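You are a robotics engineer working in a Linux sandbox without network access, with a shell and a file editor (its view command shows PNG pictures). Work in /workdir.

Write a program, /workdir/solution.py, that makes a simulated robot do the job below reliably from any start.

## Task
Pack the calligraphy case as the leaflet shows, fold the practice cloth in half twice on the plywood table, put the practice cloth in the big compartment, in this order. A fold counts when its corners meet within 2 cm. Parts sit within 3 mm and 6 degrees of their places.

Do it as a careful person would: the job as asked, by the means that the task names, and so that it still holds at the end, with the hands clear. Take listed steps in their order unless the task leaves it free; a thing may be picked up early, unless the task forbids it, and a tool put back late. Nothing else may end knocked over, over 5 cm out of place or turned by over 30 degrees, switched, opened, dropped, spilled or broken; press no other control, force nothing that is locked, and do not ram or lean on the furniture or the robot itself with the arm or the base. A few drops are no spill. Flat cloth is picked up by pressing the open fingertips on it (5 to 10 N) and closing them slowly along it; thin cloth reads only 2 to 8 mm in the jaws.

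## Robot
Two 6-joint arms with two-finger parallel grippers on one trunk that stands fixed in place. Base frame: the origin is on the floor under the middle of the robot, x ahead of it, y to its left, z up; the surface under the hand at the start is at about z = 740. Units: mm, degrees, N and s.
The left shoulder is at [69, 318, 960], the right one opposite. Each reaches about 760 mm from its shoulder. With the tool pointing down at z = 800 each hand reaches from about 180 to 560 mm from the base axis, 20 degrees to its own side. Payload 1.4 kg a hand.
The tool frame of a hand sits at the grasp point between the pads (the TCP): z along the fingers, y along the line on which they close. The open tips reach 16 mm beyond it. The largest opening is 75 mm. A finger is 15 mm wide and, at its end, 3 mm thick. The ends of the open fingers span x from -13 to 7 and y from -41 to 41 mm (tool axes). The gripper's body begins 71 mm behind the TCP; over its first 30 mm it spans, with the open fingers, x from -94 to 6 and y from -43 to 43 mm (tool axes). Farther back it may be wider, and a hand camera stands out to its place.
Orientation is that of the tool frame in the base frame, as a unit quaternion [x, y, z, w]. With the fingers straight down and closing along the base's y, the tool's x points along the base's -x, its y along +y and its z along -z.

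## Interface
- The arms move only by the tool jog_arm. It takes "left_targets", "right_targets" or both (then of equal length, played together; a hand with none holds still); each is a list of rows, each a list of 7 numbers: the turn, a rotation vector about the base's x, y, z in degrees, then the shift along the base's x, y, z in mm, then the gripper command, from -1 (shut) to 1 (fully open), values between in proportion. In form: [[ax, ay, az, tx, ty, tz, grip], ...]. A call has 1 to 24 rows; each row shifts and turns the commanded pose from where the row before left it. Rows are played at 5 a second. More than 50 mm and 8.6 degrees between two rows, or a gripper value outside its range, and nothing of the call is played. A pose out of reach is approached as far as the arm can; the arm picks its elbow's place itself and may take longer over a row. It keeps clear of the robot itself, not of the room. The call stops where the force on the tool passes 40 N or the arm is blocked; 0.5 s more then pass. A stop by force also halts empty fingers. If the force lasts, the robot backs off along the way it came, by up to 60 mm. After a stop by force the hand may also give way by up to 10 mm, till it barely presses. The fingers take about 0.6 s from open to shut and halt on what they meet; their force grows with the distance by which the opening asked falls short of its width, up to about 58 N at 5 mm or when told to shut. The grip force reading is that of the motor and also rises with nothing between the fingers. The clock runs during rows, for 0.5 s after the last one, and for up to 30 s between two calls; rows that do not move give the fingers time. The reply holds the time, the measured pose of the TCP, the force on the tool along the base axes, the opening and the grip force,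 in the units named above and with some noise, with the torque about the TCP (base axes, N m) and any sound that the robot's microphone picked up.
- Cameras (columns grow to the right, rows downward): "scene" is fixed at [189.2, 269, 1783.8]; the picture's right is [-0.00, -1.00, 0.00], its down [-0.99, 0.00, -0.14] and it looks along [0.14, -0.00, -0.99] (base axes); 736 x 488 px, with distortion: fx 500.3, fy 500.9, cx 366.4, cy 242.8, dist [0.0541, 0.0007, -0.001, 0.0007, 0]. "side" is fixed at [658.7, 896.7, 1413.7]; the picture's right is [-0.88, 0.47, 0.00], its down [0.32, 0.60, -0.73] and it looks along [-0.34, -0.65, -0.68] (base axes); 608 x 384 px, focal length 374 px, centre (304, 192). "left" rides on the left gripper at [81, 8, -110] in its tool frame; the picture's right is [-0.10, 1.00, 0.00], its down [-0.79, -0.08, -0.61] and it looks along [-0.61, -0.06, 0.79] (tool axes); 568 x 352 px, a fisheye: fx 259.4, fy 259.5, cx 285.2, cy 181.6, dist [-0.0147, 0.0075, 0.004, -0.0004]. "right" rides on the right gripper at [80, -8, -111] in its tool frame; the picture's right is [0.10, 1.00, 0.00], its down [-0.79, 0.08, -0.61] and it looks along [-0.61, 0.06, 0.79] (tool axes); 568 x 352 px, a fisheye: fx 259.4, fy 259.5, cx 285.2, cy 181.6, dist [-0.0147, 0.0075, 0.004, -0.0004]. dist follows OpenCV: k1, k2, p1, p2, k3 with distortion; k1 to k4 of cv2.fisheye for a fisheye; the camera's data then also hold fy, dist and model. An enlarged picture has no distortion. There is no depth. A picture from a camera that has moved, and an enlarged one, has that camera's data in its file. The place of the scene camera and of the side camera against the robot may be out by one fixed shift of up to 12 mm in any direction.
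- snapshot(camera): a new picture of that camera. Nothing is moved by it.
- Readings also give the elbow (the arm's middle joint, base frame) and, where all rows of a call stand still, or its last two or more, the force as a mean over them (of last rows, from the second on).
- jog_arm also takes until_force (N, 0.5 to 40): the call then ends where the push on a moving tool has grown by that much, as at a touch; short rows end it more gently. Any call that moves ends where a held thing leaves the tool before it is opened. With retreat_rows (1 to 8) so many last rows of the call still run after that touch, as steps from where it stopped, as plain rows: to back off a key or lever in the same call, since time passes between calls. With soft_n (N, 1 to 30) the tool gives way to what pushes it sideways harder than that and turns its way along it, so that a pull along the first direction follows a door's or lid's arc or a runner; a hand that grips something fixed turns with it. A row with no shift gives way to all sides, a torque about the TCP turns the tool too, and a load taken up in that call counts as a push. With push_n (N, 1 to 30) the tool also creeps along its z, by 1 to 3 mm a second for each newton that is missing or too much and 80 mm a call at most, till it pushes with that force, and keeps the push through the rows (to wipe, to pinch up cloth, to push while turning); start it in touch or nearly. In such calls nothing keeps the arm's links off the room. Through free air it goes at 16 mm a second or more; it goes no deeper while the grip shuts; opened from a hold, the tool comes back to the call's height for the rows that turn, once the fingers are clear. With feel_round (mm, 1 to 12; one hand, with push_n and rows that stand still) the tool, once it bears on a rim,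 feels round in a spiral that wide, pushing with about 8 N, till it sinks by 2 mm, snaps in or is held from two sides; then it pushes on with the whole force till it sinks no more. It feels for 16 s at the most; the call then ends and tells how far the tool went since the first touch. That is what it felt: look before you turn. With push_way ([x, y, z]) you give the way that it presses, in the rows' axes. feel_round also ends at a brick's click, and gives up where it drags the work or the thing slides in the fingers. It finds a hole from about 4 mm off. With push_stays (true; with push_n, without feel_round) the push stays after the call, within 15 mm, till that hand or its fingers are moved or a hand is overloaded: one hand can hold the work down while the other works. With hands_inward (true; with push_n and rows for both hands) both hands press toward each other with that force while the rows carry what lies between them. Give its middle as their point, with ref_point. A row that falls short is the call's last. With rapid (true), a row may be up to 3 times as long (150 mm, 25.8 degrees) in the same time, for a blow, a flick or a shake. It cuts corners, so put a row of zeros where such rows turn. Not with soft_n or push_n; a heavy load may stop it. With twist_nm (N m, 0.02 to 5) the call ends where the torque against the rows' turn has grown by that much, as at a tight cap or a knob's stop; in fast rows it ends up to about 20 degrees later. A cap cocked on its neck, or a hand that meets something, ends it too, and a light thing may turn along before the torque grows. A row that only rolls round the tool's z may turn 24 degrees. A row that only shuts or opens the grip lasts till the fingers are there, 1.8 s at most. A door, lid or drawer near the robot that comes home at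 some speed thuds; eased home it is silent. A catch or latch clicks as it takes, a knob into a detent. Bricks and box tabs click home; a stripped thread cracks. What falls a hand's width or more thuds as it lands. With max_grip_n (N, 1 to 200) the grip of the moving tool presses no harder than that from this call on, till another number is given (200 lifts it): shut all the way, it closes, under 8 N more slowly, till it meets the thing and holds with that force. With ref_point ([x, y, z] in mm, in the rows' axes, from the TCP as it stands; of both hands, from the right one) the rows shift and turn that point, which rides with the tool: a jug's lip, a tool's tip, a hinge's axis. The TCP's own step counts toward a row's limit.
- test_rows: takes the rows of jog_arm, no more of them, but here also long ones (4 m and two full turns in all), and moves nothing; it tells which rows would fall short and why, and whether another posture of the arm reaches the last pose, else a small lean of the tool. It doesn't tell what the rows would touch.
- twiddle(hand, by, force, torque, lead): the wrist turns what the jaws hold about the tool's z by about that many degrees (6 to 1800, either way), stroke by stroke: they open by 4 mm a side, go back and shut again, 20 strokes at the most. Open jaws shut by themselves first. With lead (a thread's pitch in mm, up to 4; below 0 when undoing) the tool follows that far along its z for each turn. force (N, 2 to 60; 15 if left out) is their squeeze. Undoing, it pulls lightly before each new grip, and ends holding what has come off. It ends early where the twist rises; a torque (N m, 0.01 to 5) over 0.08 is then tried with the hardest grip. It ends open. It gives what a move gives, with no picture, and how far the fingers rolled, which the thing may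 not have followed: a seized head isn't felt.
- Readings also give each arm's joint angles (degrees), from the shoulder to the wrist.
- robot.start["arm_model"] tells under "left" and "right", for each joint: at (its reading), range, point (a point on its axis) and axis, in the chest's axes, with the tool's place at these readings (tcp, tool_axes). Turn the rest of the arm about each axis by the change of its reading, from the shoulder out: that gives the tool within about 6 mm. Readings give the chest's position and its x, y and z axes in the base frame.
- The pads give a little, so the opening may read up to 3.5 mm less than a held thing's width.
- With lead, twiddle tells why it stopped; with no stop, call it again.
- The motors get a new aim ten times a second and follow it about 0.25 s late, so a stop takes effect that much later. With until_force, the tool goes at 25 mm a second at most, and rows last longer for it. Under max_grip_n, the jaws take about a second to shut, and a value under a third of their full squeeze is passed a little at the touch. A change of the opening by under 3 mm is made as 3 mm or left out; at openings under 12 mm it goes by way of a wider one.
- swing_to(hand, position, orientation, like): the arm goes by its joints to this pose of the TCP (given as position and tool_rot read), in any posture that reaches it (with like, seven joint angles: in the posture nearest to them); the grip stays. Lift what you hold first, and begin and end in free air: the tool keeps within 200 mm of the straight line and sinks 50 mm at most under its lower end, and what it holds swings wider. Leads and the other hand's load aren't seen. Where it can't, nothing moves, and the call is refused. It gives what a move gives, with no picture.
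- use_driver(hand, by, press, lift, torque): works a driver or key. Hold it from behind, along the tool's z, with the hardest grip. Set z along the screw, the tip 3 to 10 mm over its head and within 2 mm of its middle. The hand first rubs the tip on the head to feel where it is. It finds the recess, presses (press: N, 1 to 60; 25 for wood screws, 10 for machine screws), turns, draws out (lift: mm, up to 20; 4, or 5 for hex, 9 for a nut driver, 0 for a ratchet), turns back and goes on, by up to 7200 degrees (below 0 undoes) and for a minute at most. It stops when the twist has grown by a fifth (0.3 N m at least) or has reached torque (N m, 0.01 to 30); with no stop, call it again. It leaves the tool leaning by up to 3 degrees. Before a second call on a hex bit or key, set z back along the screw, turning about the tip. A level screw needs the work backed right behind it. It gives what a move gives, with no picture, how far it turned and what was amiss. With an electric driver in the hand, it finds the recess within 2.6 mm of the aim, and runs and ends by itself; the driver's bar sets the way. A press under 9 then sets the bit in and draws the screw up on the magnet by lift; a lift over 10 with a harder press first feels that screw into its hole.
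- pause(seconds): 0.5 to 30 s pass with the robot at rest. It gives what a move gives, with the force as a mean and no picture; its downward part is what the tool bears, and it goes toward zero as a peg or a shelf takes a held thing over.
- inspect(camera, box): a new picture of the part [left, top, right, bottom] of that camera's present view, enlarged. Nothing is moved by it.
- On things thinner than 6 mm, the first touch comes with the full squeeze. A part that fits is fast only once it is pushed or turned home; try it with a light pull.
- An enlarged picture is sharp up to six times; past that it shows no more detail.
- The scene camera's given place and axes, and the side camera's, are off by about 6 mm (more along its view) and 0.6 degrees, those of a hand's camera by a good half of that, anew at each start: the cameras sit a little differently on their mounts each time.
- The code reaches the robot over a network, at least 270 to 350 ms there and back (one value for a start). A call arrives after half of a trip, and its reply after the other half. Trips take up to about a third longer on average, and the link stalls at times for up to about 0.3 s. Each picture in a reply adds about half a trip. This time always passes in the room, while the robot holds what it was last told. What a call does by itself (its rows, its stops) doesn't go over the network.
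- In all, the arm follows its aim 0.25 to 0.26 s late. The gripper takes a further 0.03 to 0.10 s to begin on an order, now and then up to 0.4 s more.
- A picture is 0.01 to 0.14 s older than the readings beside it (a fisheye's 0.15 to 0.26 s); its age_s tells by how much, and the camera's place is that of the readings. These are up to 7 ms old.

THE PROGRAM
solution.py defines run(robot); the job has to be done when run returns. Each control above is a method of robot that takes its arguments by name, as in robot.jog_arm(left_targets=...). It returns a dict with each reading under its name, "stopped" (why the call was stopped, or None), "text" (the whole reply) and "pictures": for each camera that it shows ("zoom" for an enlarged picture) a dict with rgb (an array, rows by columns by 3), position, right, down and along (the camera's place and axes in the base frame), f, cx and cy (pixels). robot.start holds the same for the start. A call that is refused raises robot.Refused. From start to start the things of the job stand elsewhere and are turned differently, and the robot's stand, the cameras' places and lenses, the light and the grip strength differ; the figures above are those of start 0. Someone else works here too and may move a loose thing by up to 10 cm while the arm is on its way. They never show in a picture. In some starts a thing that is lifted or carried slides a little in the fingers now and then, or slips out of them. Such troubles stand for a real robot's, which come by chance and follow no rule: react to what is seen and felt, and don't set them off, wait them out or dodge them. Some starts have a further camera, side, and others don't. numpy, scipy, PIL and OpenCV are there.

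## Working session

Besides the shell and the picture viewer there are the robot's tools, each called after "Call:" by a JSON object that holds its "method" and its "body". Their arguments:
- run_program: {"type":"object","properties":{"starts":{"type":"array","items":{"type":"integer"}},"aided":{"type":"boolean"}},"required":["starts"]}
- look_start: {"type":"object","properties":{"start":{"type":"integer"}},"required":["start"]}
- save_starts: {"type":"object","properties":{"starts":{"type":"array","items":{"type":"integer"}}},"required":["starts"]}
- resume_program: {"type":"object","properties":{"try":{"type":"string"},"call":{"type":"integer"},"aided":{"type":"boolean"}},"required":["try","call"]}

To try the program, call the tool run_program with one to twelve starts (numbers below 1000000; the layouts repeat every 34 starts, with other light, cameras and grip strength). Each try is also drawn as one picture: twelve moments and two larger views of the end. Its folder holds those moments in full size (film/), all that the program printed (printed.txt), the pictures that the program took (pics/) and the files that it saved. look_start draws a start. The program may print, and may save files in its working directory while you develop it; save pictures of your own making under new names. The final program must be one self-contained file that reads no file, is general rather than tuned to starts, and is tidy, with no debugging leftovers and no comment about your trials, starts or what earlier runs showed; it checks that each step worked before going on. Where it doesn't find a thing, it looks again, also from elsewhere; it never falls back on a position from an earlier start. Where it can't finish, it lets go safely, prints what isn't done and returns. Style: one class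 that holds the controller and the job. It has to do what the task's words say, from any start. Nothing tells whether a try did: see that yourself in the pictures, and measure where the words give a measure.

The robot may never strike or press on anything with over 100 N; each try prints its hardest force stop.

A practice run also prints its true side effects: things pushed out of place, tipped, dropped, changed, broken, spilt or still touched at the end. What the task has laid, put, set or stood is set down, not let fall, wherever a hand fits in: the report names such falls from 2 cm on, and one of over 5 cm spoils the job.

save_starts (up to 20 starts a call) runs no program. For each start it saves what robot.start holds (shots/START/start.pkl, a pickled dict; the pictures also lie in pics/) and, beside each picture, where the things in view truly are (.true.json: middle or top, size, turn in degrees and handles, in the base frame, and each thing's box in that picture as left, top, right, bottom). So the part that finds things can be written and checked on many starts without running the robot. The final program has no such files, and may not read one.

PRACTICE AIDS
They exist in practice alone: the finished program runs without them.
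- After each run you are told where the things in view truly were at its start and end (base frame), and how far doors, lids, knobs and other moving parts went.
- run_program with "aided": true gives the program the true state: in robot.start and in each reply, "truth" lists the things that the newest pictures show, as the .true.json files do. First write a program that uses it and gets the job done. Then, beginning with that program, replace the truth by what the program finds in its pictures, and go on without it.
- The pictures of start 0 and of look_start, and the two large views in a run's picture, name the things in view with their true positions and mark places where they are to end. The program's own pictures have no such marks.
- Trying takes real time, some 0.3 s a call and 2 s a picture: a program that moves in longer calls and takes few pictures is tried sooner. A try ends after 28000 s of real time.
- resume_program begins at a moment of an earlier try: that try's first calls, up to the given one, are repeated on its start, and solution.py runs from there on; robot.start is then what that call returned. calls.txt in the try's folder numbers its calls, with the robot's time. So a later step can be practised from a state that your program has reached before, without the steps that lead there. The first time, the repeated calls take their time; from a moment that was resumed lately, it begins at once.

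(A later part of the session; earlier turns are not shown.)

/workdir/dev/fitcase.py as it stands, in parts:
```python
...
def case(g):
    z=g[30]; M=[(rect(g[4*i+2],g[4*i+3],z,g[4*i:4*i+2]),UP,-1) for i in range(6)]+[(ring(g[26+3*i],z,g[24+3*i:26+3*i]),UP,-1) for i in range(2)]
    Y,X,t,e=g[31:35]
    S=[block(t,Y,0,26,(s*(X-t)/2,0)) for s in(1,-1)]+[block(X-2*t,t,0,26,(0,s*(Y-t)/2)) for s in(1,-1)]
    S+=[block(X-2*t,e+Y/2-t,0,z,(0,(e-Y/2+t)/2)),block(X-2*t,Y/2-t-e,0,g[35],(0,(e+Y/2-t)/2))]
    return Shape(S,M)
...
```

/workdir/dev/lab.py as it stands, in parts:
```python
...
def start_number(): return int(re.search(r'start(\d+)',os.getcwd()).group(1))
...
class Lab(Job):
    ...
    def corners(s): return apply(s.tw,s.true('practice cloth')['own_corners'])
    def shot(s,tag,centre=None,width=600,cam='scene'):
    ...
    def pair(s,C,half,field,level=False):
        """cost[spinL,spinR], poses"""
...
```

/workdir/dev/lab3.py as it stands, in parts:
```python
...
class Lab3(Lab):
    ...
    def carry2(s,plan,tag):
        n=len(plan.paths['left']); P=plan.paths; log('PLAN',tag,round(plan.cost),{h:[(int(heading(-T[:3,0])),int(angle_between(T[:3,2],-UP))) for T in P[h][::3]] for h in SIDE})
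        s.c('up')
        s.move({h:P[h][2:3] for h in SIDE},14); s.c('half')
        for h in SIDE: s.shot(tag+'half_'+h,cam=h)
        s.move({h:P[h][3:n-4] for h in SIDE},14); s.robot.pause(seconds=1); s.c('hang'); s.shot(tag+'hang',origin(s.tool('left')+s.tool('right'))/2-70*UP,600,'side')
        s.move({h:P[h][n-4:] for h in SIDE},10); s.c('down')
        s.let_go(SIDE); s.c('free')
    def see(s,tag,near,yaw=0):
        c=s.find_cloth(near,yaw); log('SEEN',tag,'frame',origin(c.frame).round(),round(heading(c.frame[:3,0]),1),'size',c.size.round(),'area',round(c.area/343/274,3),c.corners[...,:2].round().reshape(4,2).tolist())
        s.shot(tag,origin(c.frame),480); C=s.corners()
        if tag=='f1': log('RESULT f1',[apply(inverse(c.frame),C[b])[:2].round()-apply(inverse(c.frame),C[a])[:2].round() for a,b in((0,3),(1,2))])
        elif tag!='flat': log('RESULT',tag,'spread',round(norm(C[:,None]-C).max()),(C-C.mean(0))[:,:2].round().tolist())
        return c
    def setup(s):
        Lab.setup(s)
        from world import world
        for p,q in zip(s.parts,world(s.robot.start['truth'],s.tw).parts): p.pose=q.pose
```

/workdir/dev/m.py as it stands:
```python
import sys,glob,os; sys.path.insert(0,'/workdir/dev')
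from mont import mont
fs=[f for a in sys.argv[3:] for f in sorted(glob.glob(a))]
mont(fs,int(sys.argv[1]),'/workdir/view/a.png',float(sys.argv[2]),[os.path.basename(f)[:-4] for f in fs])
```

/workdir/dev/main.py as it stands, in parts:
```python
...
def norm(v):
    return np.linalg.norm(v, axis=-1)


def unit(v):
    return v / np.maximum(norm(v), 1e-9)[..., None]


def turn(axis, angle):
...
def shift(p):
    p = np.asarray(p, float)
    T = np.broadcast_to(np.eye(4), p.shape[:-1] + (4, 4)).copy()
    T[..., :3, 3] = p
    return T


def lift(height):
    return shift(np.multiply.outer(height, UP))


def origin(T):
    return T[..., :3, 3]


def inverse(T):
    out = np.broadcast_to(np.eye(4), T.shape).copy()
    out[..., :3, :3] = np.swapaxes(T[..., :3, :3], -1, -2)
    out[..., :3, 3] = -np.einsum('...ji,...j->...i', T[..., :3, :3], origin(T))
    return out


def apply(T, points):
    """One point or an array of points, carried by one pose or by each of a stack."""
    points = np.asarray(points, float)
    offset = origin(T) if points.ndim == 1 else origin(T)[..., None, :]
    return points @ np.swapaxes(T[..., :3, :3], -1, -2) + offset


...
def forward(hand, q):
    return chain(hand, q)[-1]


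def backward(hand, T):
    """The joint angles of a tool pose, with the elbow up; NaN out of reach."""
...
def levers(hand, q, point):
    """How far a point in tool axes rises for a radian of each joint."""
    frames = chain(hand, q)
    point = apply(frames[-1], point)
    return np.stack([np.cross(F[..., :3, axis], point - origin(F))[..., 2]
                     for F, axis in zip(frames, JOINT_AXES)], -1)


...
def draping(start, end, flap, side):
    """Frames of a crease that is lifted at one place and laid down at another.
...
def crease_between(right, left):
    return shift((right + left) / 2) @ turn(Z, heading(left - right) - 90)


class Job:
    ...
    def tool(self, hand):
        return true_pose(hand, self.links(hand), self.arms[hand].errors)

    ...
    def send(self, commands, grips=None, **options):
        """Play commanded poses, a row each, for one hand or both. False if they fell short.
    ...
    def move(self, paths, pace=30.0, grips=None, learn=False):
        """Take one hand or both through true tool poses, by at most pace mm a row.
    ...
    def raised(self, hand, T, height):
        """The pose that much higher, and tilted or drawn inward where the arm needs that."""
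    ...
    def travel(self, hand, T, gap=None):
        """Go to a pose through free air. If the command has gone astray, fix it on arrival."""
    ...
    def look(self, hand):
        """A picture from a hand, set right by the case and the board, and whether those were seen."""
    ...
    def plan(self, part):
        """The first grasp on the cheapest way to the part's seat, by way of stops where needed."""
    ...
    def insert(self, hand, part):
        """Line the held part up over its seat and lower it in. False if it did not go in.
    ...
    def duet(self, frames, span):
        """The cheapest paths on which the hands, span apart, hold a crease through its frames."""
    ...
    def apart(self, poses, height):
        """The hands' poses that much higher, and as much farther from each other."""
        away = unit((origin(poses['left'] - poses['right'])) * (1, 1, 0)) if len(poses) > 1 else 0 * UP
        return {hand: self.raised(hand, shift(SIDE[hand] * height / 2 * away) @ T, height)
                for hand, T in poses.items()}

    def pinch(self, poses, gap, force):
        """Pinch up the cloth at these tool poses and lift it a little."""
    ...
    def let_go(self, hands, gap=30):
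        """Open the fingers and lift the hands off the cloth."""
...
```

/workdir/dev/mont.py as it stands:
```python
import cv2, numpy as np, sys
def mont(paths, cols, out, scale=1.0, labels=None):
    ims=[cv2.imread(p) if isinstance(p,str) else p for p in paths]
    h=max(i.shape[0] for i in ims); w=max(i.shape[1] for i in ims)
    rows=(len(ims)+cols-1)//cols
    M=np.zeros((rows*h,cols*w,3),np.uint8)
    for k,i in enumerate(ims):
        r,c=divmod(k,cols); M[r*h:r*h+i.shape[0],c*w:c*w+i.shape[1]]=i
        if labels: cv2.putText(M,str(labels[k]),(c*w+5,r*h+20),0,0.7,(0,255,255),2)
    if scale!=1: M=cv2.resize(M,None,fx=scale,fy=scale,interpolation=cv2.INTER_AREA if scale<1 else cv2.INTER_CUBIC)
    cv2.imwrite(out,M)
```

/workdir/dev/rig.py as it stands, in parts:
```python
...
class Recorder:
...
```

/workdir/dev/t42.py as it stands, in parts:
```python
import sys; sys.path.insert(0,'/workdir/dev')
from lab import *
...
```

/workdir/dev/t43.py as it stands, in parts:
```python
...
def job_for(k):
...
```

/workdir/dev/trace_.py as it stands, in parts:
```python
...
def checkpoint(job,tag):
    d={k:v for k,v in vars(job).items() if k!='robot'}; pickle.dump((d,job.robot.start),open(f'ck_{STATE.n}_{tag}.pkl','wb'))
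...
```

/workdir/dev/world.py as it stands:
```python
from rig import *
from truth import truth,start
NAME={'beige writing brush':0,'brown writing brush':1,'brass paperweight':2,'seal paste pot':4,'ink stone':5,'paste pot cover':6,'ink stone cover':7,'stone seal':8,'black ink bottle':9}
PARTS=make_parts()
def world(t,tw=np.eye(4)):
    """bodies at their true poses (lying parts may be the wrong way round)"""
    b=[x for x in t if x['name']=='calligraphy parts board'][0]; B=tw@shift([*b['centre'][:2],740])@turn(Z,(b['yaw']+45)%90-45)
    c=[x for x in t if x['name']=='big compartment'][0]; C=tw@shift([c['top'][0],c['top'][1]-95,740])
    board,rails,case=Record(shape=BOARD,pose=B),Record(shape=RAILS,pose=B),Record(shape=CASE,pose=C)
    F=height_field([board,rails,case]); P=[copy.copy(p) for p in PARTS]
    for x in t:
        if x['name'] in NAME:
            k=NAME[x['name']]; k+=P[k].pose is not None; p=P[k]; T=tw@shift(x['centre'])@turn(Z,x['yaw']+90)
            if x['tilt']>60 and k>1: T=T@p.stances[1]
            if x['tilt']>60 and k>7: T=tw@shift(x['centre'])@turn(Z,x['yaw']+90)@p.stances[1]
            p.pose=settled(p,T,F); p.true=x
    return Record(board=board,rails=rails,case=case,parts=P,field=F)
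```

Call:
{"method": "run_program", "body": {"starts": [2,41,126,154], "aided": true}}

```text
start 2: the program ran to its end; ended at 199 s after 105 calls; force stops 0; side effects: none; picture: runs/023_start2/film.png
truly, at the start (base frame, mm): beige writing brush middle [413.0, 528.0, 764.0], turned -90.0 degrees; brass paperweight middle [342.0, 627.0, 749.0], turned 76.0 degrees; brown writing brush middle [413.0, 488.0, 764.0], turned -90.0 degrees; brass paperweight middle [545.0, 603.0, 756.0], turned 53.0 degrees; ink stone middle [312.0, 361.0, 760.0], turned -161.0 degrees; black ink bottle middle [486.0, 443.0, 782.0], turned -90.0 degrees; stone seal middle [486.0, 380.0, 777.0], turned -90.0 degrees; seal paste pot middle [546.0, 391.0, 760.0], turned -90.0 degrees; ink stone cover middle [408.0, 405.0, 757.0], turned -90.0 degrees; paste pot cover middle [548.0, 467.0, 763.0], turned -90.0 degrees; practice cloth middle [414.0, 169.0, 741.0], its own corners [[240.0, 314.0, 741.0], [237.0, 40.0, 741.0], [580.0, 32.0, 741.0], [583.0, 305.0, 741.0]], 100% lying open; plywood table top [598.0, 155.0, 740.0], turned 90.0 degrees; big compartment top [398.0, -95.0, 744.0], turned -90.0 degrees; calligraphy case middle [398.0, -190.0, 753.0], turned -90.0 degrees; calligraphy parts board middle [413.0, 475.0, 750.0], turned -90.0 degrees
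truly, at the end (base frame, mm): beige writing brush middle [413.0, 528.0, 764.0], turned -90.0 degrees; brass paperweight middle [342.0, 627.0, 749.0], turned 76.0 degrees; brown writing brush middle [413.0, 488.0, 764.0], turned -90.0 degrees; brass paperweight middle [545.0, 603.0, 756.0], turned 53.0 degrees; ink stone middle [312.0, 361.0, 760.0], turned -161.0 degrees; black ink bottle middle [486.0, 443.0, 782.0], turned -90.0 degrees; stone seal middle [486.0, 380.0, 777.0], turned -90.0 degrees; seal paste pot middle [546.0, 391.0, 760.0], turned -90.0 degrees; ink stone cover middle [408.0, 405.0, 757.0], turned -90.0 degrees; paste pot cover middle [548.0, 467.0, 763.0], turned -90.0 degrees; practice cloth middle [311.0, 104.0, 751.0], its own corners [[384.0, 198.0, 741.0], [343.0, 192.0, 741.0], [360.0, 176.0, 741.0], [401.0, 158.0, 741.0]], 27% lying open; plywood table top [598.0, 155.0, 740.0], turned 90.0 degrees; big compartment top [398.0, -95.0, 744.0], turned -90.0 degrees; letter rail middle [371.0, -602.0, 759.0], turned -90.0 degrees; calligraphy parts board middle [413.0, 475.0, 750.0], turned -90.0 degrees; blue letter tile middle [438.0, -539.0, 780.0], turned -90.0 degrees
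ok

start 41: the program ran to its end; ended at 200 s after 106 calls; force stops 0; side effects: none; picture: runs/023_start41/film.png
truly, at the start (base frame, mm): beige writing brush middle [363.0, 628.0, 764.0], turned -90.0 degrees; brass paperweight middle [305.0, 709.0, 755.0], turned -52.0 degrees; brown writing brush middle [363.0, 588.0, 764.0], turned -90.0 degrees; brass paperweight middle [456.0, 691.0, 758.0], turned 75.0 degrees; ink stone middle [218.0, 499.0, 760.0], turned -15.0 degrees; black ink bottle middle [436.0, 543.0, 782.0], turned -90.0 degrees; stone seal middle [288.0, 439.0, 768.0], turned -169.0 degrees; seal paste pot middle [496.0, 491.0, 760.0], turned -90.0 degrees; ink stone cover middle [358.0, 505.0, 757.0], turned -90.0 degrees; paste pot cover middle [498.0, 567.0, 763.0], turned -90.0 degrees; practice cloth middle [365.0, 269.0, 741.0], its own corners [[190.0, 412.0, 741.0], [190.0, 139.0, 741.0], [531.0, 132.0, 744.0], [533.0, 405.0, 741.0]], 100% lying open; plywood table top [548.0, 255.0, 740.0], turned 90.0 degrees; big compartment top [348.0, 5.0, 744.0], turned -90.0 degrees; calligraphy case middle [348.0, -90.0, 753.0], turned -90.0 degrees; calligraphy parts board middle [363.0, 575.0, 750.0], turned -90.0 degrees; calligraphy leaflet middle [622.0, 135.0, 873.0], turned -100.0 degrees
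truly, at the end (base frame, mm): beige writing brush middle [363.0, 628.0, 764.0], turned -90.0 degrees; brass paperweight middle [305.0, 709.0, 755.0], turned -52.0 degrees; brown writing brush middle [363.0, 588.0, 764.0], turned -90.0 degrees; brass paperweight middle [456.0, 691.0, 758.0], turned 75.0 degrees; ink stone middle [218.0, 499.0, 760.0], turned -15.0 degrees; black ink bottle middle [436.0, 543.0, 782.0], turned -90.0 degrees; stone seal middle [288.0, 439.0, 768.0], turned -169.0 degrees; seal paste pot middle [496.0, 491.0, 760.0], turned -90.0 degrees; ink stone cover middle [358.0, 505.0, 757.0], turned -90.0 degrees; paste pot cover middle [498.0, 567.0, 763.0], turned -90.0 degrees; practice cloth middle [298.0, 217.0, 749.0], its own corners [[394.0, 278.0, 741.0], [318.0, 288.0, 741.0], [330.0, 296.0, 741.0], [368.0, 312.0, 741.0]], 31% lying open; plywood table top [548.0, 255.0, 740.0], turned 90.0 degrees; big compartment top [348.0, 5.0, 744.0], turned -90.0 degrees; letter rail middle [321.0, -502.0, 759.0], turned -90.0 degrees; red letter tile middle [388.0, -523.0, 780.0], turned -90.0 degrees; orange letter tile middle [388.0, -481.0, 780.0], turned -90.0 degrees
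ok

start 126: the program ran to its end; ended at 197 s after 103 calls; force stops 0; side effects: none; picture: runs/023_start126/film.png
truly, at the start (base frame, mm): beige writing brush middle [463.0, 528.0, 764.0], turned -90.0 degrees; brass paperweight middle [591.0, 588.0, 758.0], turned 128.0 degrees; brown writing brush middle [463.0, 488.0, 764.0], turned -90.0 degrees; brass paperweight middle [496.0, 617.0, 755.0], turned -33.0 degrees; ink stone middle [330.0, 365.0, 760.0], turned -156.0 degrees; black ink bottle middle [324.0, 623.0, 773.0], turned 15.0 degrees; stone seal middle [542.0, 356.0, 777.0], turned -123.0 degrees; seal paste pot middle [612.0, 358.0, 760.0], turned 84.0 degrees; ink stone cover middle [458.0, 405.0, 757.0], turned -90.0 degrees; paste pot cover middle [598.0, 467.0, 763.0], turned -90.0 degrees; practice cloth middle [464.0, 170.0, 741.0], its own corners [[290.0, 314.0, 741.0], [287.0, 41.0, 741.0], [630.0, 32.0, 741.0], [633.0, 305.0, 741.0]], 100% lying open; plywood table top [648.0, 155.0, 740.0], turned 90.0 degrees; big compartment top [448.0, -95.0, 744.0], turned -90.0 degrees; calligraphy case middle [448.0, -190.0, 753.0], turned -90.0 degrees; calligraphy parts board middle [463.0, 475.0, 750.0], turned -90.0 degrees
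truly, at the end (base frame, mm): beige writing brush middle [463.0, 528.0, 764.0], turned -90.0 degrees; brass paperweight middle [591.0, 588.0, 758.0], turned 128.0 degrees; brown writing brush middle [463.0, 488.0, 764.0], turned -90.0 degrees; brass paperweight middle [496.0, 617.0, 755.0], turned -33.0 degrees; ink stone middle [330.0, 365.0, 760.0], turned -156.0 degrees; black ink bottle middle [324.0, 623.0, 773.0], turned 15.0 degrees; stone seal middle [542.0, 356.0, 777.0], turned -123.0 degrees; seal paste pot middle [612.0, 358.0, 760.0], turned 84.0 degrees; ink stone cover middle [458.0, 405.0, 757.0], turned -90.0 degrees; paste pot cover middle [598.0, 467.0, 763.0], turned -90.0 degrees; practice cloth middle [360.0, 103.0, 748.0], its own corners [[418.0, 211.0, 741.0], [398.0, 188.0, 741.0], [400.0, 164.0, 741.0], [434.0, 172.0, 741.0]], 27% lying open; plywood table top [648.0, 155.0, 740.0], turned 90.0 degrees; big compartment top [448.0, -95.0, 744.0], turned -90.0 degrees; letter rail middle [421.0, -602.0, 759.0], turned -90.0 degrees; blue letter tile middle [488.0, -539.0, 780.0], turned -90.0 degrees; orange letter tile middle [488.0, -581.0, 780.0], turned -90.0 degrees
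ok

start 154: the program crashed; ended at 57 s after 39 calls; force stops 0; side effects: none; picture: runs/023_start154/film.png
truly, at the start (base frame, mm): beige writing brush middle [363.0, 428.0, 764.0], turned -90.0 degrees; brass paperweight middle [262.0, 500.0, 757.0], turned -55.0 degrees; brown writing brush middle [363.0, 388.0, 764.0], turned -90.0 degrees; brass paperweight middle [421.0, 515.0, 755.0], turned 174.0 degrees; ink stone middle [229.0, 269.0, 760.0], turned -145.0 degrees; black ink bottle middle [436.0, 343.0, 782.0], turned -90.0 degrees; stone seal middle [479.0, 240.0, 768.0], turned 138.0 degrees; seal paste pot middle [496.0, 291.0, 760.0], turned -90.0 degrees; ink stone cover middle [363.0, 244.0, 755.0], turned 18.0 degrees; paste pot cover middle [498.0, 367.0, 763.0], turned -90.0 degrees; practice cloth middle [365.0, 70.0, 741.0], its own corners [[190.0, 214.0, 741.0], [188.0, -60.0, 741.0], [531.0, -67.0, 741.0], [533.0, 205.0, 741.0]], 100% lying open; plywood table top [548.0, 55.0, 740.0], turned 90.0 degrees; big compartment top [348.0, -195.0, 744.0], turned -90.0 degrees; calligraphy parts board middle [363.0, 375.0, 750.0], turned -90.0 degrees; calligraphy case middle [348.0, -290.0, 753.0], turned -90.0 degrees; calligraphy leaflet middle [658.0, -44.0, 873.0], turned -73.0 degrees
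truly, at the end (base frame, mm): beige writing brush middle [363.0, 428.0, 764.0], turned -90.0 degrees; brass paperweight middle [262.0, 500.0, 757.0], turned -55.0 degrees; brown writing brush middle [363.0, 388.0, 764.0], turned -90.0 degrees; brass paperweight middle [421.0, 515.0, 755.0], turned 174.0 degrees; ink stone middle [229.0, 269.0, 760.0], turned -145.0 degrees; black ink bottle middle [436.0, 343.0, 782.0], turned -90.0 degrees; stone seal middle [479.0, 240.0, 768.0], turned 138.0 degrees; seal paste pot middle [496.0, 291.0, 760.0], turned -90.0 degrees; ink stone cover middle [363.0, 244.0, 755.0], turned 18.0 degrees; paste pot cover middle [498.0, 367.0, 763.0], turned -90.0 degrees; practice cloth middle [365.0, 70.0, 741.0], its own corners [[190.0, 214.0, 741.0], [188.0, -60.0, 741.0], [531.0, -67.0, 741.0], [533.0, 205.0, 741.0]], 100% lying open; plywood table top [548.0, 55.0, 740.0], turned 90.0 degrees; big compartment top [348.0, -195.0, 744.0], turned -90.0 degrees; blue letter tile middle [388.0, -639.0, 780.0], turned -90.0 degrees; orange letter tile middle [388.0, -681.0, 780.0], turned -90.0 degrees; letter rail middle [321.0, -702.0, 759.0], turned -90.0 degrees
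Traceback (most recent call last):
  File "solution.py", line 12, in run
    j.pinch({h:p[0] for h,p in plan.paths.items()},gap1,force); j.carry2(plan,'f1')
                               ^^^^^^^^^^
AttributeError: 'types.SimpleNamespace' object has no attribute 'paths'
```

```bash
cd /workdir; for s in 2 41 126; do grep -E 'CLOTH (shut|hang|free|half)|SEEN f[12]|RESULT|STOP' runs/023_start$s/log.txt | cut -c12-215 | sed 's/\.0//g; s/, /,/g'; done;  python dev/m.py 4 0.62 'runs/023_start2/x*_f[12].png' 'runs/023_start2/x*hang.png' 'runs/023_start41/x*_f[12].png' 'runs/023_start41/x*hang.png' 'runs/023_start126/x*_f[12].png' 'runs/023_start126/x*hang.png'
```

```text
 STOP jog_arm time_s: 78.4 | left_position: [409.2,295.4,759.8] | left_tool_rot: [-0.693,0.721,-021,018] | left_contact_force: [-1.9,0,3] | left_ft_torque: [07,0,0] | left_finger_ga
 CLOTH shut [[264,317,741],[265,44,741],[567,39,741],[564,313,741]] 0.92 757 gaps [2.4,2.4] tips [[417,300,741],[414,58,743]]
 CLOTH half [[309,320,741],[304,46,741],[521,42,741],[514,315,741]] 0.65 837 gaps [2.4,2.4] tips [[414,298,826],[411,57,821]]
 CLOTH hang [[492,285,765],[228,216,766],[233,195,756],[496,268,772]] 0.11 933 gaps [2.4,2.4] tips [[472,272,921],[242,206,914]]
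 CLOTH free [[494,258,741],[234,172,743],[240,170,741],[507,229,741]] 0.53 763 gaps [30.4,30.4] tips [[563,105,832],[249,20,827]]
 SEEN f1 frame [388. 132. 741.] 18.3 size [284. 174.] area 0.473 [[282,14],[236,173],[538,100],[494,256]]
 RESULT f1 [array([  3.,-32.]),array([ 4.,-5.])]
 STOP jog_arm time_s: 155 | left_position: [357.8,200,765.9] | left_tool_rot: [0.763,-0.584,0.235,0.145] | left_contact_force: [0.3,0.2,1.3] | left_ft_torque: [06,02,0] | left_finger_ga
 CLOTH shut [[473,248,741],[267,179,743],[270,176,741],[495,219,741]] 0.41 768 gaps [8.8,3.2] tips [[370,199,746],[408,79,744]]
 CLOTH half [[447,238,741],[302,193,743],[304,189,741],[470,210,741]] 0.3 830 gaps [8.8,3.2] tips [[373,199,813],[411,81,808]]
 CLOTH hang [[437,184,764],[409,193,784],[416,186,779],[438,149,752]] 0.11 912 gaps [8.4,3.2] tips [[422,183,890],[424,59,891]]
 CLOTH free [[390,203,741],[349,197,741],[366,181,741],[407,163,741]] 0.27 783 gaps [29.6,30] tips [[272,226,829],[284,16,832]]
 SEEN f2 frame [331. 110. 741.] 4.6 size [155. 173.] area 0.238 [[277,31],[250,187],[396,37],[389,201]]
 RESULT f2 spread 67 [[12,17],[-29,11],[-12,-5],[29,-23]]
 STOP jog_arm time_s: 78.6 | left_position: [360.1,394.7,756.7] | left_tool_rot: [0.714,-0.7,-008,021] | left_contact_force: [0.2,-0.7,1.8] | left_ft_torque: [0.1,-06,03] | left_finger_ga
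 CLOTH shut [[224,417,741],[216,143,741],[517,132,741],[521,405,741]] 0.91 758 gaps [2.5,2.5] tips [[363,395,743],[363,152,743]]
 CLOTH half [[281,424,741],[260,151,741],[473,125,741],[491,397,741]] 0.66 838 gaps [2.5,2.5] tips [[365,395,827],[365,151,824]]
 CLOTH hang [[485,380,782],[220,311,774],[201,293,766],[463,362,749]] 0.12 933 gaps [2.5,2.5] tips [[459,367,921],[227,300,921]]
 CLOTH free [[497,332,741],[231,272,743],[209,265,741],[469,349,741]] 0.57 757 gaps [29.5,29.5] tips [[548,201,835],[235,114,825]]
 SEEN f1 frame [374. 230. 741.] 16.4 size [295. 185.] area 0.521 [[259,103],[212,265],[519,178],[469,347]]
 RESULT f1 [array([-22., 24.]),array([-23., -1.])]
 CLOTH shut [[475,328,741],[260,276,743],[232,270,741],[444,346,741]] 0.46 764 gaps [7,5.1] tips [[343,290,746],[387,156,744]]
 CLOTH half [[433,324,741],[306,299,743],[279,294,741],[408,341,741]] 0.32 831 gaps [4,2.9] tips [[347,291,814],[387,161,809]]
 CLOTH hang [[419,275,752],[385,292,792],[386,302,774],[413,310,767]] 0.11 903 gaps [2.5,2.9] tips [[408,282,890],[406,145,884]]
 CLOTH free [[398,279,741],[322,288,741],[334,296,741],[372,312,741]] 0.31 774 gaps [30.4,29.8] tips [[262,325,831],[265,109,829]]
 SEEN f2 frame [313. 218. 741.] 0.9 size [171. 184.] area 0.287 [[250,125],[241,306],[381,129],[372,311]]
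 RESULT f2 spread 77 [[42,-15],[-34,-6],[-23,2],[15,19]]
 CLOTH shut [[325,318,741],[320,45,741],[621,33,741],[627,307,741]] 0.91 757 gaps [5.3,3.7] tips [[477,300,742],[466,54,742]]
 CLOTH half [[368,321,741],[355,48,741],[581,37,741],[581,311,741]] 0.68 840 gaps [2.2,2.4] tips [[476,298,826],[466,54,821]]
 CLOTH hang [[546,293,769],[285,215,777],[284,203,769],[550,262,769]] 0.13 938 gaps [2,2.2] tips [[531,272,920],[297,208,928]]
 CLOTH free [[563,237,741],[297,170,741],[297,148,741],[562,215,741]] 0.52 773 gaps [30.1,30.3] tips [[615,105,817],[304,23,827]]
 SEEN f1 frame [448. 117. 741.] 13.8 size [278. 178.] area 0.479 [[332,13],[298,171],[591,66],[562,234]]
 RESULT f1 [array([ -6.,-21.]),array([ -6.,-21.])]
 STOP jog_arm time_s: 152.8 | left_position: [418.8,187.2,753.7] | left_tool_rot: [0.757,-0.604,0.177,0.177] | left_contact_force: [0,0.4,0.3] | left_ft_torque: [05,-02,0] | left_finger_g
 CLOTH shut [[525,235,741],[335,186,741],[330,168,741],[530,213,741]] 0.41 773 gaps [2.9,10.5] tips [[434,189,745],[457,58,743]]
 CLOTH half [[490,230,741],[368,179,741],[360,162,741],[500,206,741]] 0.29 840 gaps [2.9,3.7] tips [[435,186,814],[463,61,806]]
 CLOTH hang [[497,202,783],[465,192,784],[466,165,770],[492,168,774]] 0.11 915 gaps [2.9,3.7] tips [[476,184,889],[479,55,890]]
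 CLOTH free [[433,215,741],[412,192,741],[414,168,741],[448,175,741]] 0.27 775 gaps [29.9,29.9] tips [[332,223,836],[331,14,825]]
 SEEN f2 frame [382. 109. 741.] 7.5 size [147. 196.] area 0.249 [[322,29],[299,183],[444,24],[432,213]]
 RESULT f2 spread 50 [[6,27],[-14,4],[-13,-20],[21,-12]]
```

View /workdir/view/a.png

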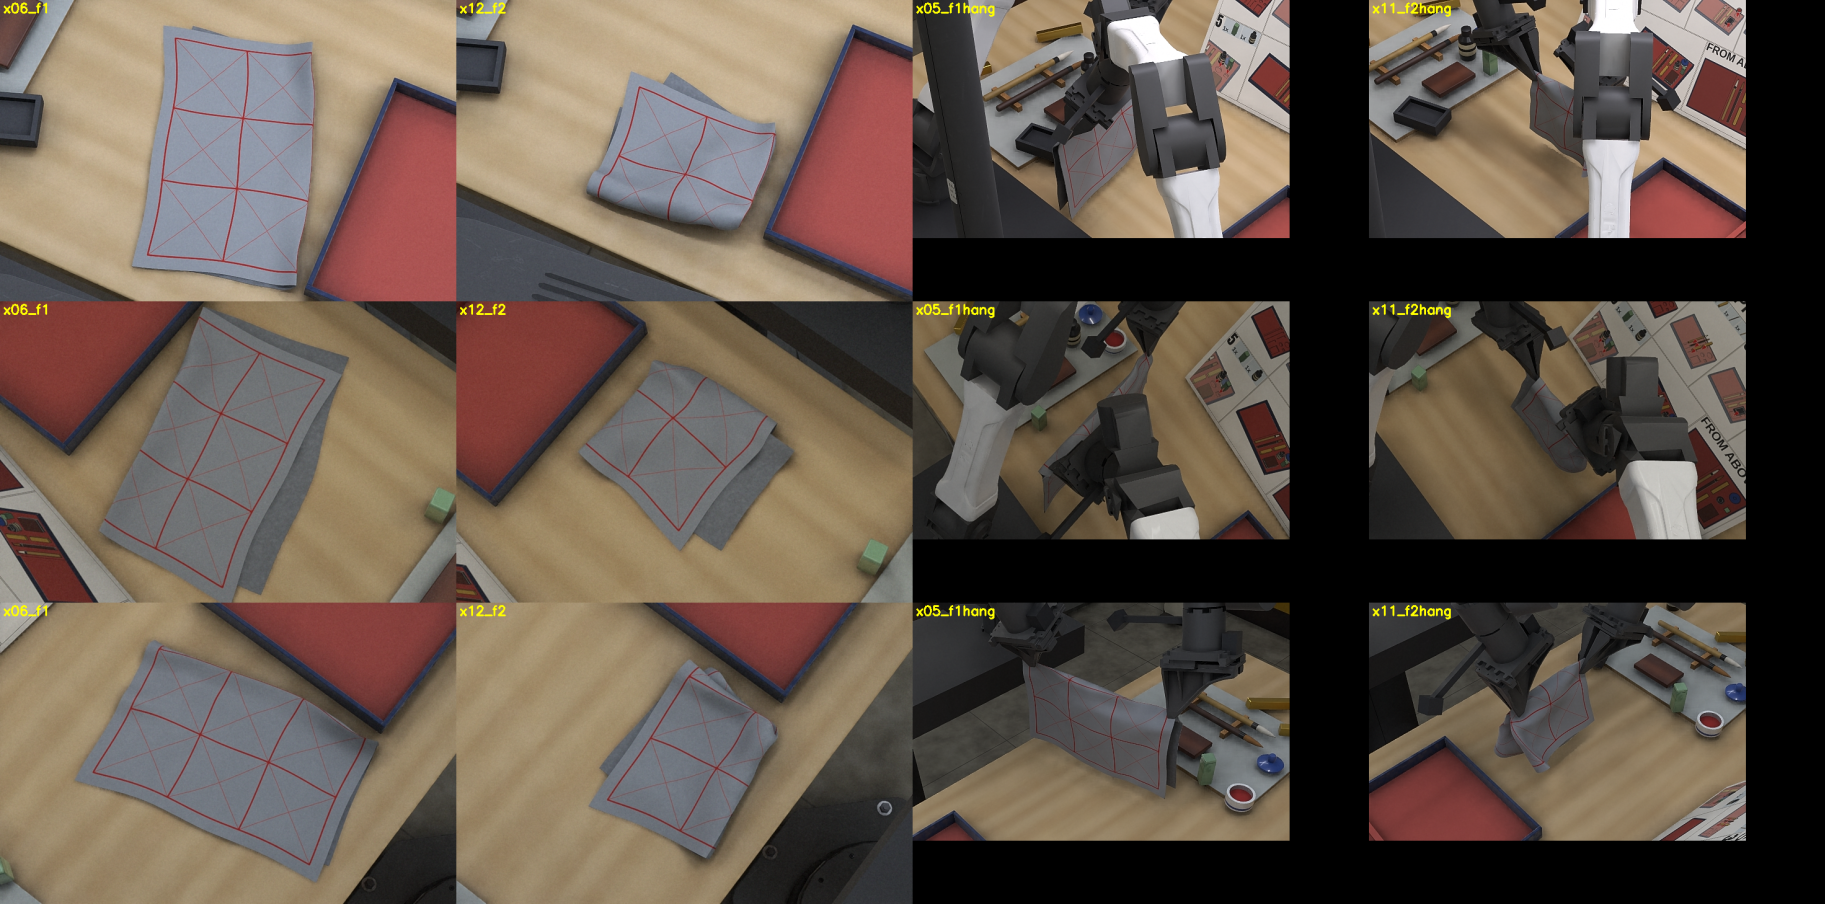

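```bash
cd /workdir
cat > dev/lab4.py <<'E'
from lab3 import *
class Lab4(Lab3):
    def rub2(s,hands,gap,force,slide,pivots=None,roll=0):
        """slide: world vector per mm of closing; roll: extra roll (deg) about pivots[h] over the closing"""
        g0={h:s.arms[h].gap for h in hands}
        for _ in range(4):
            steps=2+int(max(abs(s.arms[h].gap-gap) for h in hands)/6); closed=np.r_[np.zeros(4),np.linspace(0,1,steps),1]; rows=np.arange(len(closed)); cmds={}; grips={}
            for h in hands:
                arm=s.arms[h]; lead=backward(h,arm.command)-arm.q; pressing=-np.degrees(force*levers(h,arm.q,16*UP)/1000/STIFFNESS)
                leads=lead+np.outer(np.minimum((rows+1)/3,1),pressing-lead); T=shift(np.outer(closed*(arm.gap-gap),slide))@forward(h,arm.q)
                if roll:
                    P=shift(apply(T,16*UP))@pivots@shift(0*UP); T=P@turn(Y,roll*closed*(arm.gap-gap)/(g0[h]-gap))@inverse(P)@T
                way=backward(h,T); fr=np.clip((way-arm.q)/.5,-1,1)*LEADS[1]*.8
                cmds[h]=lift(0.3*(rows%2))@forward(h,way+leads+fr); grips[h]=np.clip((arm.gap+(gap-arm.gap)*closed)/37.5-1,-1,1)
            if s.send(cmds,grips): return
    def handle(s,tag,A,span,inward,gap,force,frames,drop=0,look_at=None,open_to=40,wipe=0,roll=0,hands=SIDE,spans=None):
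        """A: anchor frame (inner fingers), inward=+-1 along its x. frames: later anchor frames."""
        F=[A@shift((-inward*gap/2,0,0)),*frames]; plan=s.duet(np.array(F),span)
        if not np.isfinite(plan.cost): log('NO PLAN',tag); raise RuntimeError('no plan '+tag)
        P={h:plan.paths[h] for h in hands}; B=s.c(tag+' before'); ang=-inward*np.degrees(drop/gap)
        poses={h:A@turn(Y,ang)@inverse(A)@P[h][0] for h in P}
        if spans is not None:
            for h in P: P[h]=[P[h][0]]+[shift(f[:3,1]*SIDE[h]*(sp-span)/2)@T for T,f,sp in zip(P[h][1:],frames,spans)]
        for h,T in s.apart(poses,80).items(): s.travel(h,T,gap); s.look(h)
        s.move({h:[s.raised(h,T,35),lift(18)@T,lift(8)@T] for h,T in poses.items()},10,learn=True); s.move(poses,4)
        s.rub2(poses,0,force,A[:3,0]*inward/2,A@shift(-apply(inverse(A)@shift(origin(A)),0*UP)*0)*np.r_[1,1,1,0]+np.diag([0,0,0,1]),ang)
        t0={h:apply(s.tool(h),16*UP) for h in P}; s.c(tag+' shut')
        s.move({h:[lift(2)@s.tool(h),P[h][1]] for h in P},8); gaps=[s.arms[h].gap for h in P]; U=s.c(tag+' up')
        for h in P: s.shot(tag+'up_'+h,cam=h)
        k=look_at or 2
        s.move({h:P[h][2:k+1] for h in P},12); s.c(tag+' over')
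        for h in P: s.shot(tag+'over_'+h,cam=h)
        if roll:
            E=frames[-1]
            for h in P: P[h][-2:]=[f@turn(Y,roll)@inverse(f)@T for f,T in zip(frames[-2:],P[h][-2:])]
        s.move({h:P[h][k+1:] for h in P},8); t1={h:apply(s.tool(h),16*UP) for h in P}; s.c(tag+' down')
        for h in P: s.shot(tag+'down_'+h,cam=h)
        for _ in range(3):
            if s.send({h:np.repeat(s.arms[h].command[None],4,0) for h in P},{h:np.linspace(s.arms[h].grip,open_to/37.5-1,5)[1:] for h in P}): break
        if wipe: s.move({h:shift(frames[-1][:3,0]*wipe+3*UP)@s.tool(h) for h in P},8)
        s.let_go(P,open_to); C=s.c(tag+' free')
        return Record(B=B,C=C,U=U,t0=t0,t1=t1,gaps=gaps)
def xy(v): return np.round(np.array(v)[...,:2]).astype(int).tolist()
E
cat > solution.py <<'E'
import sys; sys.path.insert(0,'/workdir/dev')
from lab4 import *
def run(robot):
    j=Lab4(Recorder(robot)); STATE.job=j
    try: work(j)
    except Exception as e: log(traceback.format_exc()); print('FAILED',repr(e)[:100])
def work(j):
    j.setup(); v=start_number()//34%4; cx,cy=origin(j.case.pose)[:2]
    c=j.see('flat',origin(j.case.pose)+(16,359,0)); K=c.corners
    ends=K[0]+unit(K[1]-K[0])*(171-15); C0=crease_between(*ends); span=norm(ends[1]-ends[0])-2*INSET
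    H=shift((max(cx-150,235)+137,cy+188+40+100,741))@turn(Z,-90)
    j.stage='f1'; plan=j.duet(draping(C0,H@shift((-85,0,0)),186,1),span)
    j.pinch({h:p[0] for h,p in plan.paths.items()},50,11); j.carry2(plan,'f1'); c=j.see('f1',origin(H),0)
    for k in range(3):
        C=j.corners(); gap=[36,40,32,44][v] if k==0 else [32,36,28,40][v]; top,bot=C[[2,3]],C[[1,0]]
        if k: bot=bot+[(0,[-10,0][k-1],0)]
        def anchor(P,z): return crease_between(*(P*(1,1,0)+(0,0,z)))@shift((-(gap+4),0,0))
        A,E=anchor(top,742),anchor(bot,742); sp=norm(top[1]-top[0])-24; h=[90,50,50][k]
        fr=[lift(25)@A,lift(h)@A@shift((-15,0,0)),lift(h)@E@shift((-45,0,0)),lift(h/2)@E@shift((-12,0,0)),lift(12)@E,lift(4)@E]
        r=j.handle(f'n{k}',A,sp,-1,gap,[9,9,7,7][v],fr,look_at=3)
        log('ADJ',k,gap,'held',r.gaps,'wanted',xy(bot-top),'tips moved',xy([r.t1[h]-r.t0[h] for h in('right','left')]),'top moved',xy(r.C[[2,3]]-top),'bottom moved',xy(r.C[[1,0]]-C[[1,0]]),'mismatch',xy(r.C[[2,3]]-r.C[[1,0]]))
        c=j.see('f1',origin(H),0)
    checkpoint(j,'half')
    for k in range(6):
        kind,gap,force,wipe,roll=[[('T1',50,12,0,0),('T1',62,12,0,0),('T2',50,12,0,0)],[('T2',50,12,0,0),('T2',42,12,0,0),('T1',50,12,45,0)],[('T1',56,16,0,25),('T2',56,12,0,25),('T2',50,8,45,0)],[('T2',46,12,0,-20),('T1',56,12,0,-20),('T1',44,16,0,0)]][v][k//2]
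        C=j.corners(); pair=C[[1,2]]; fwd=1-2*(k%2)
        u=unit(c.corners[k%2,1]-c.corners[k%2,0]) if k==0 else np.array([0,1.,0]); corner=pair.mean(0)*(1,1,0)+(0,0,744)
        d=gap+4 if kind=='T1' else gap-10; sp=124
        A=crease_between(corner+13*u,corner+(13+sp)*u)@shift((fwd*d,0,0))
        if k==0: x0=origin(A)[0]-d
        xe=(x0+274+45-d) if fwd>0 else x0+d; E=shift((xe,*origin(A)[1:])); D=xe-origin(A)[0]
        fr=[lift(25)@A]+[shift(origin(A)*(1-t)+origin(E)*t+z*UP) for t,z in((.15,60),(.35,85),(.55,90),(.75,65),(.92,28))]+[lift(14)@E,lift(8)@E]
        r=j.handle(f'g{k}',A,sp,fwd,gap,force,fr,drop=5 if kind=='T2' else 0,look_at=5,wipe=fwd*wipe,roll=fwd*roll,open_to=45)
        log('FLIP',k,kind,gap,force,wipe,roll,'held',r.gaps,'before',xy(r.B[[1,2]]-r.t0['right']),'after',xy(r.C[[1,2]]-r.t1['right']),'z',r.C[[1,2],2].round().tolist(),'others moved',xy(r.C[[0,3]]-r.B[[0,3]]))
        j.see(f'g{k}',origin(H),0)
E
cd dev; python - <<'E'
from t43 import *
for k in (1,21):
    j=job_for(k); cx,cy=origin(j.case.pose)[:2]; C0=shift(j.C.mean(0)-(15,0,0)); x0=max(cx-150,235); H=shift((x0+137,cy+188+40+100,741))@turn(Z,-90)
    print(j.duet(draping(C0,H@shift((-85,0,0)),186,1),246).cost, j.duet([H@shift((75,0,0))],250).cost,[j.duet([shift((x,cy+188+60+75,744))],124).cost for x in (x0+15,x0+319-15)])
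E
```

```text
33.163576227229456 inf [np.float64(44.27083333333334), np.float64(31.770833333333336)]
29.500159564904045 inf [np.float64(31.770833333333336), np.float64(41.66666666666667)]
```

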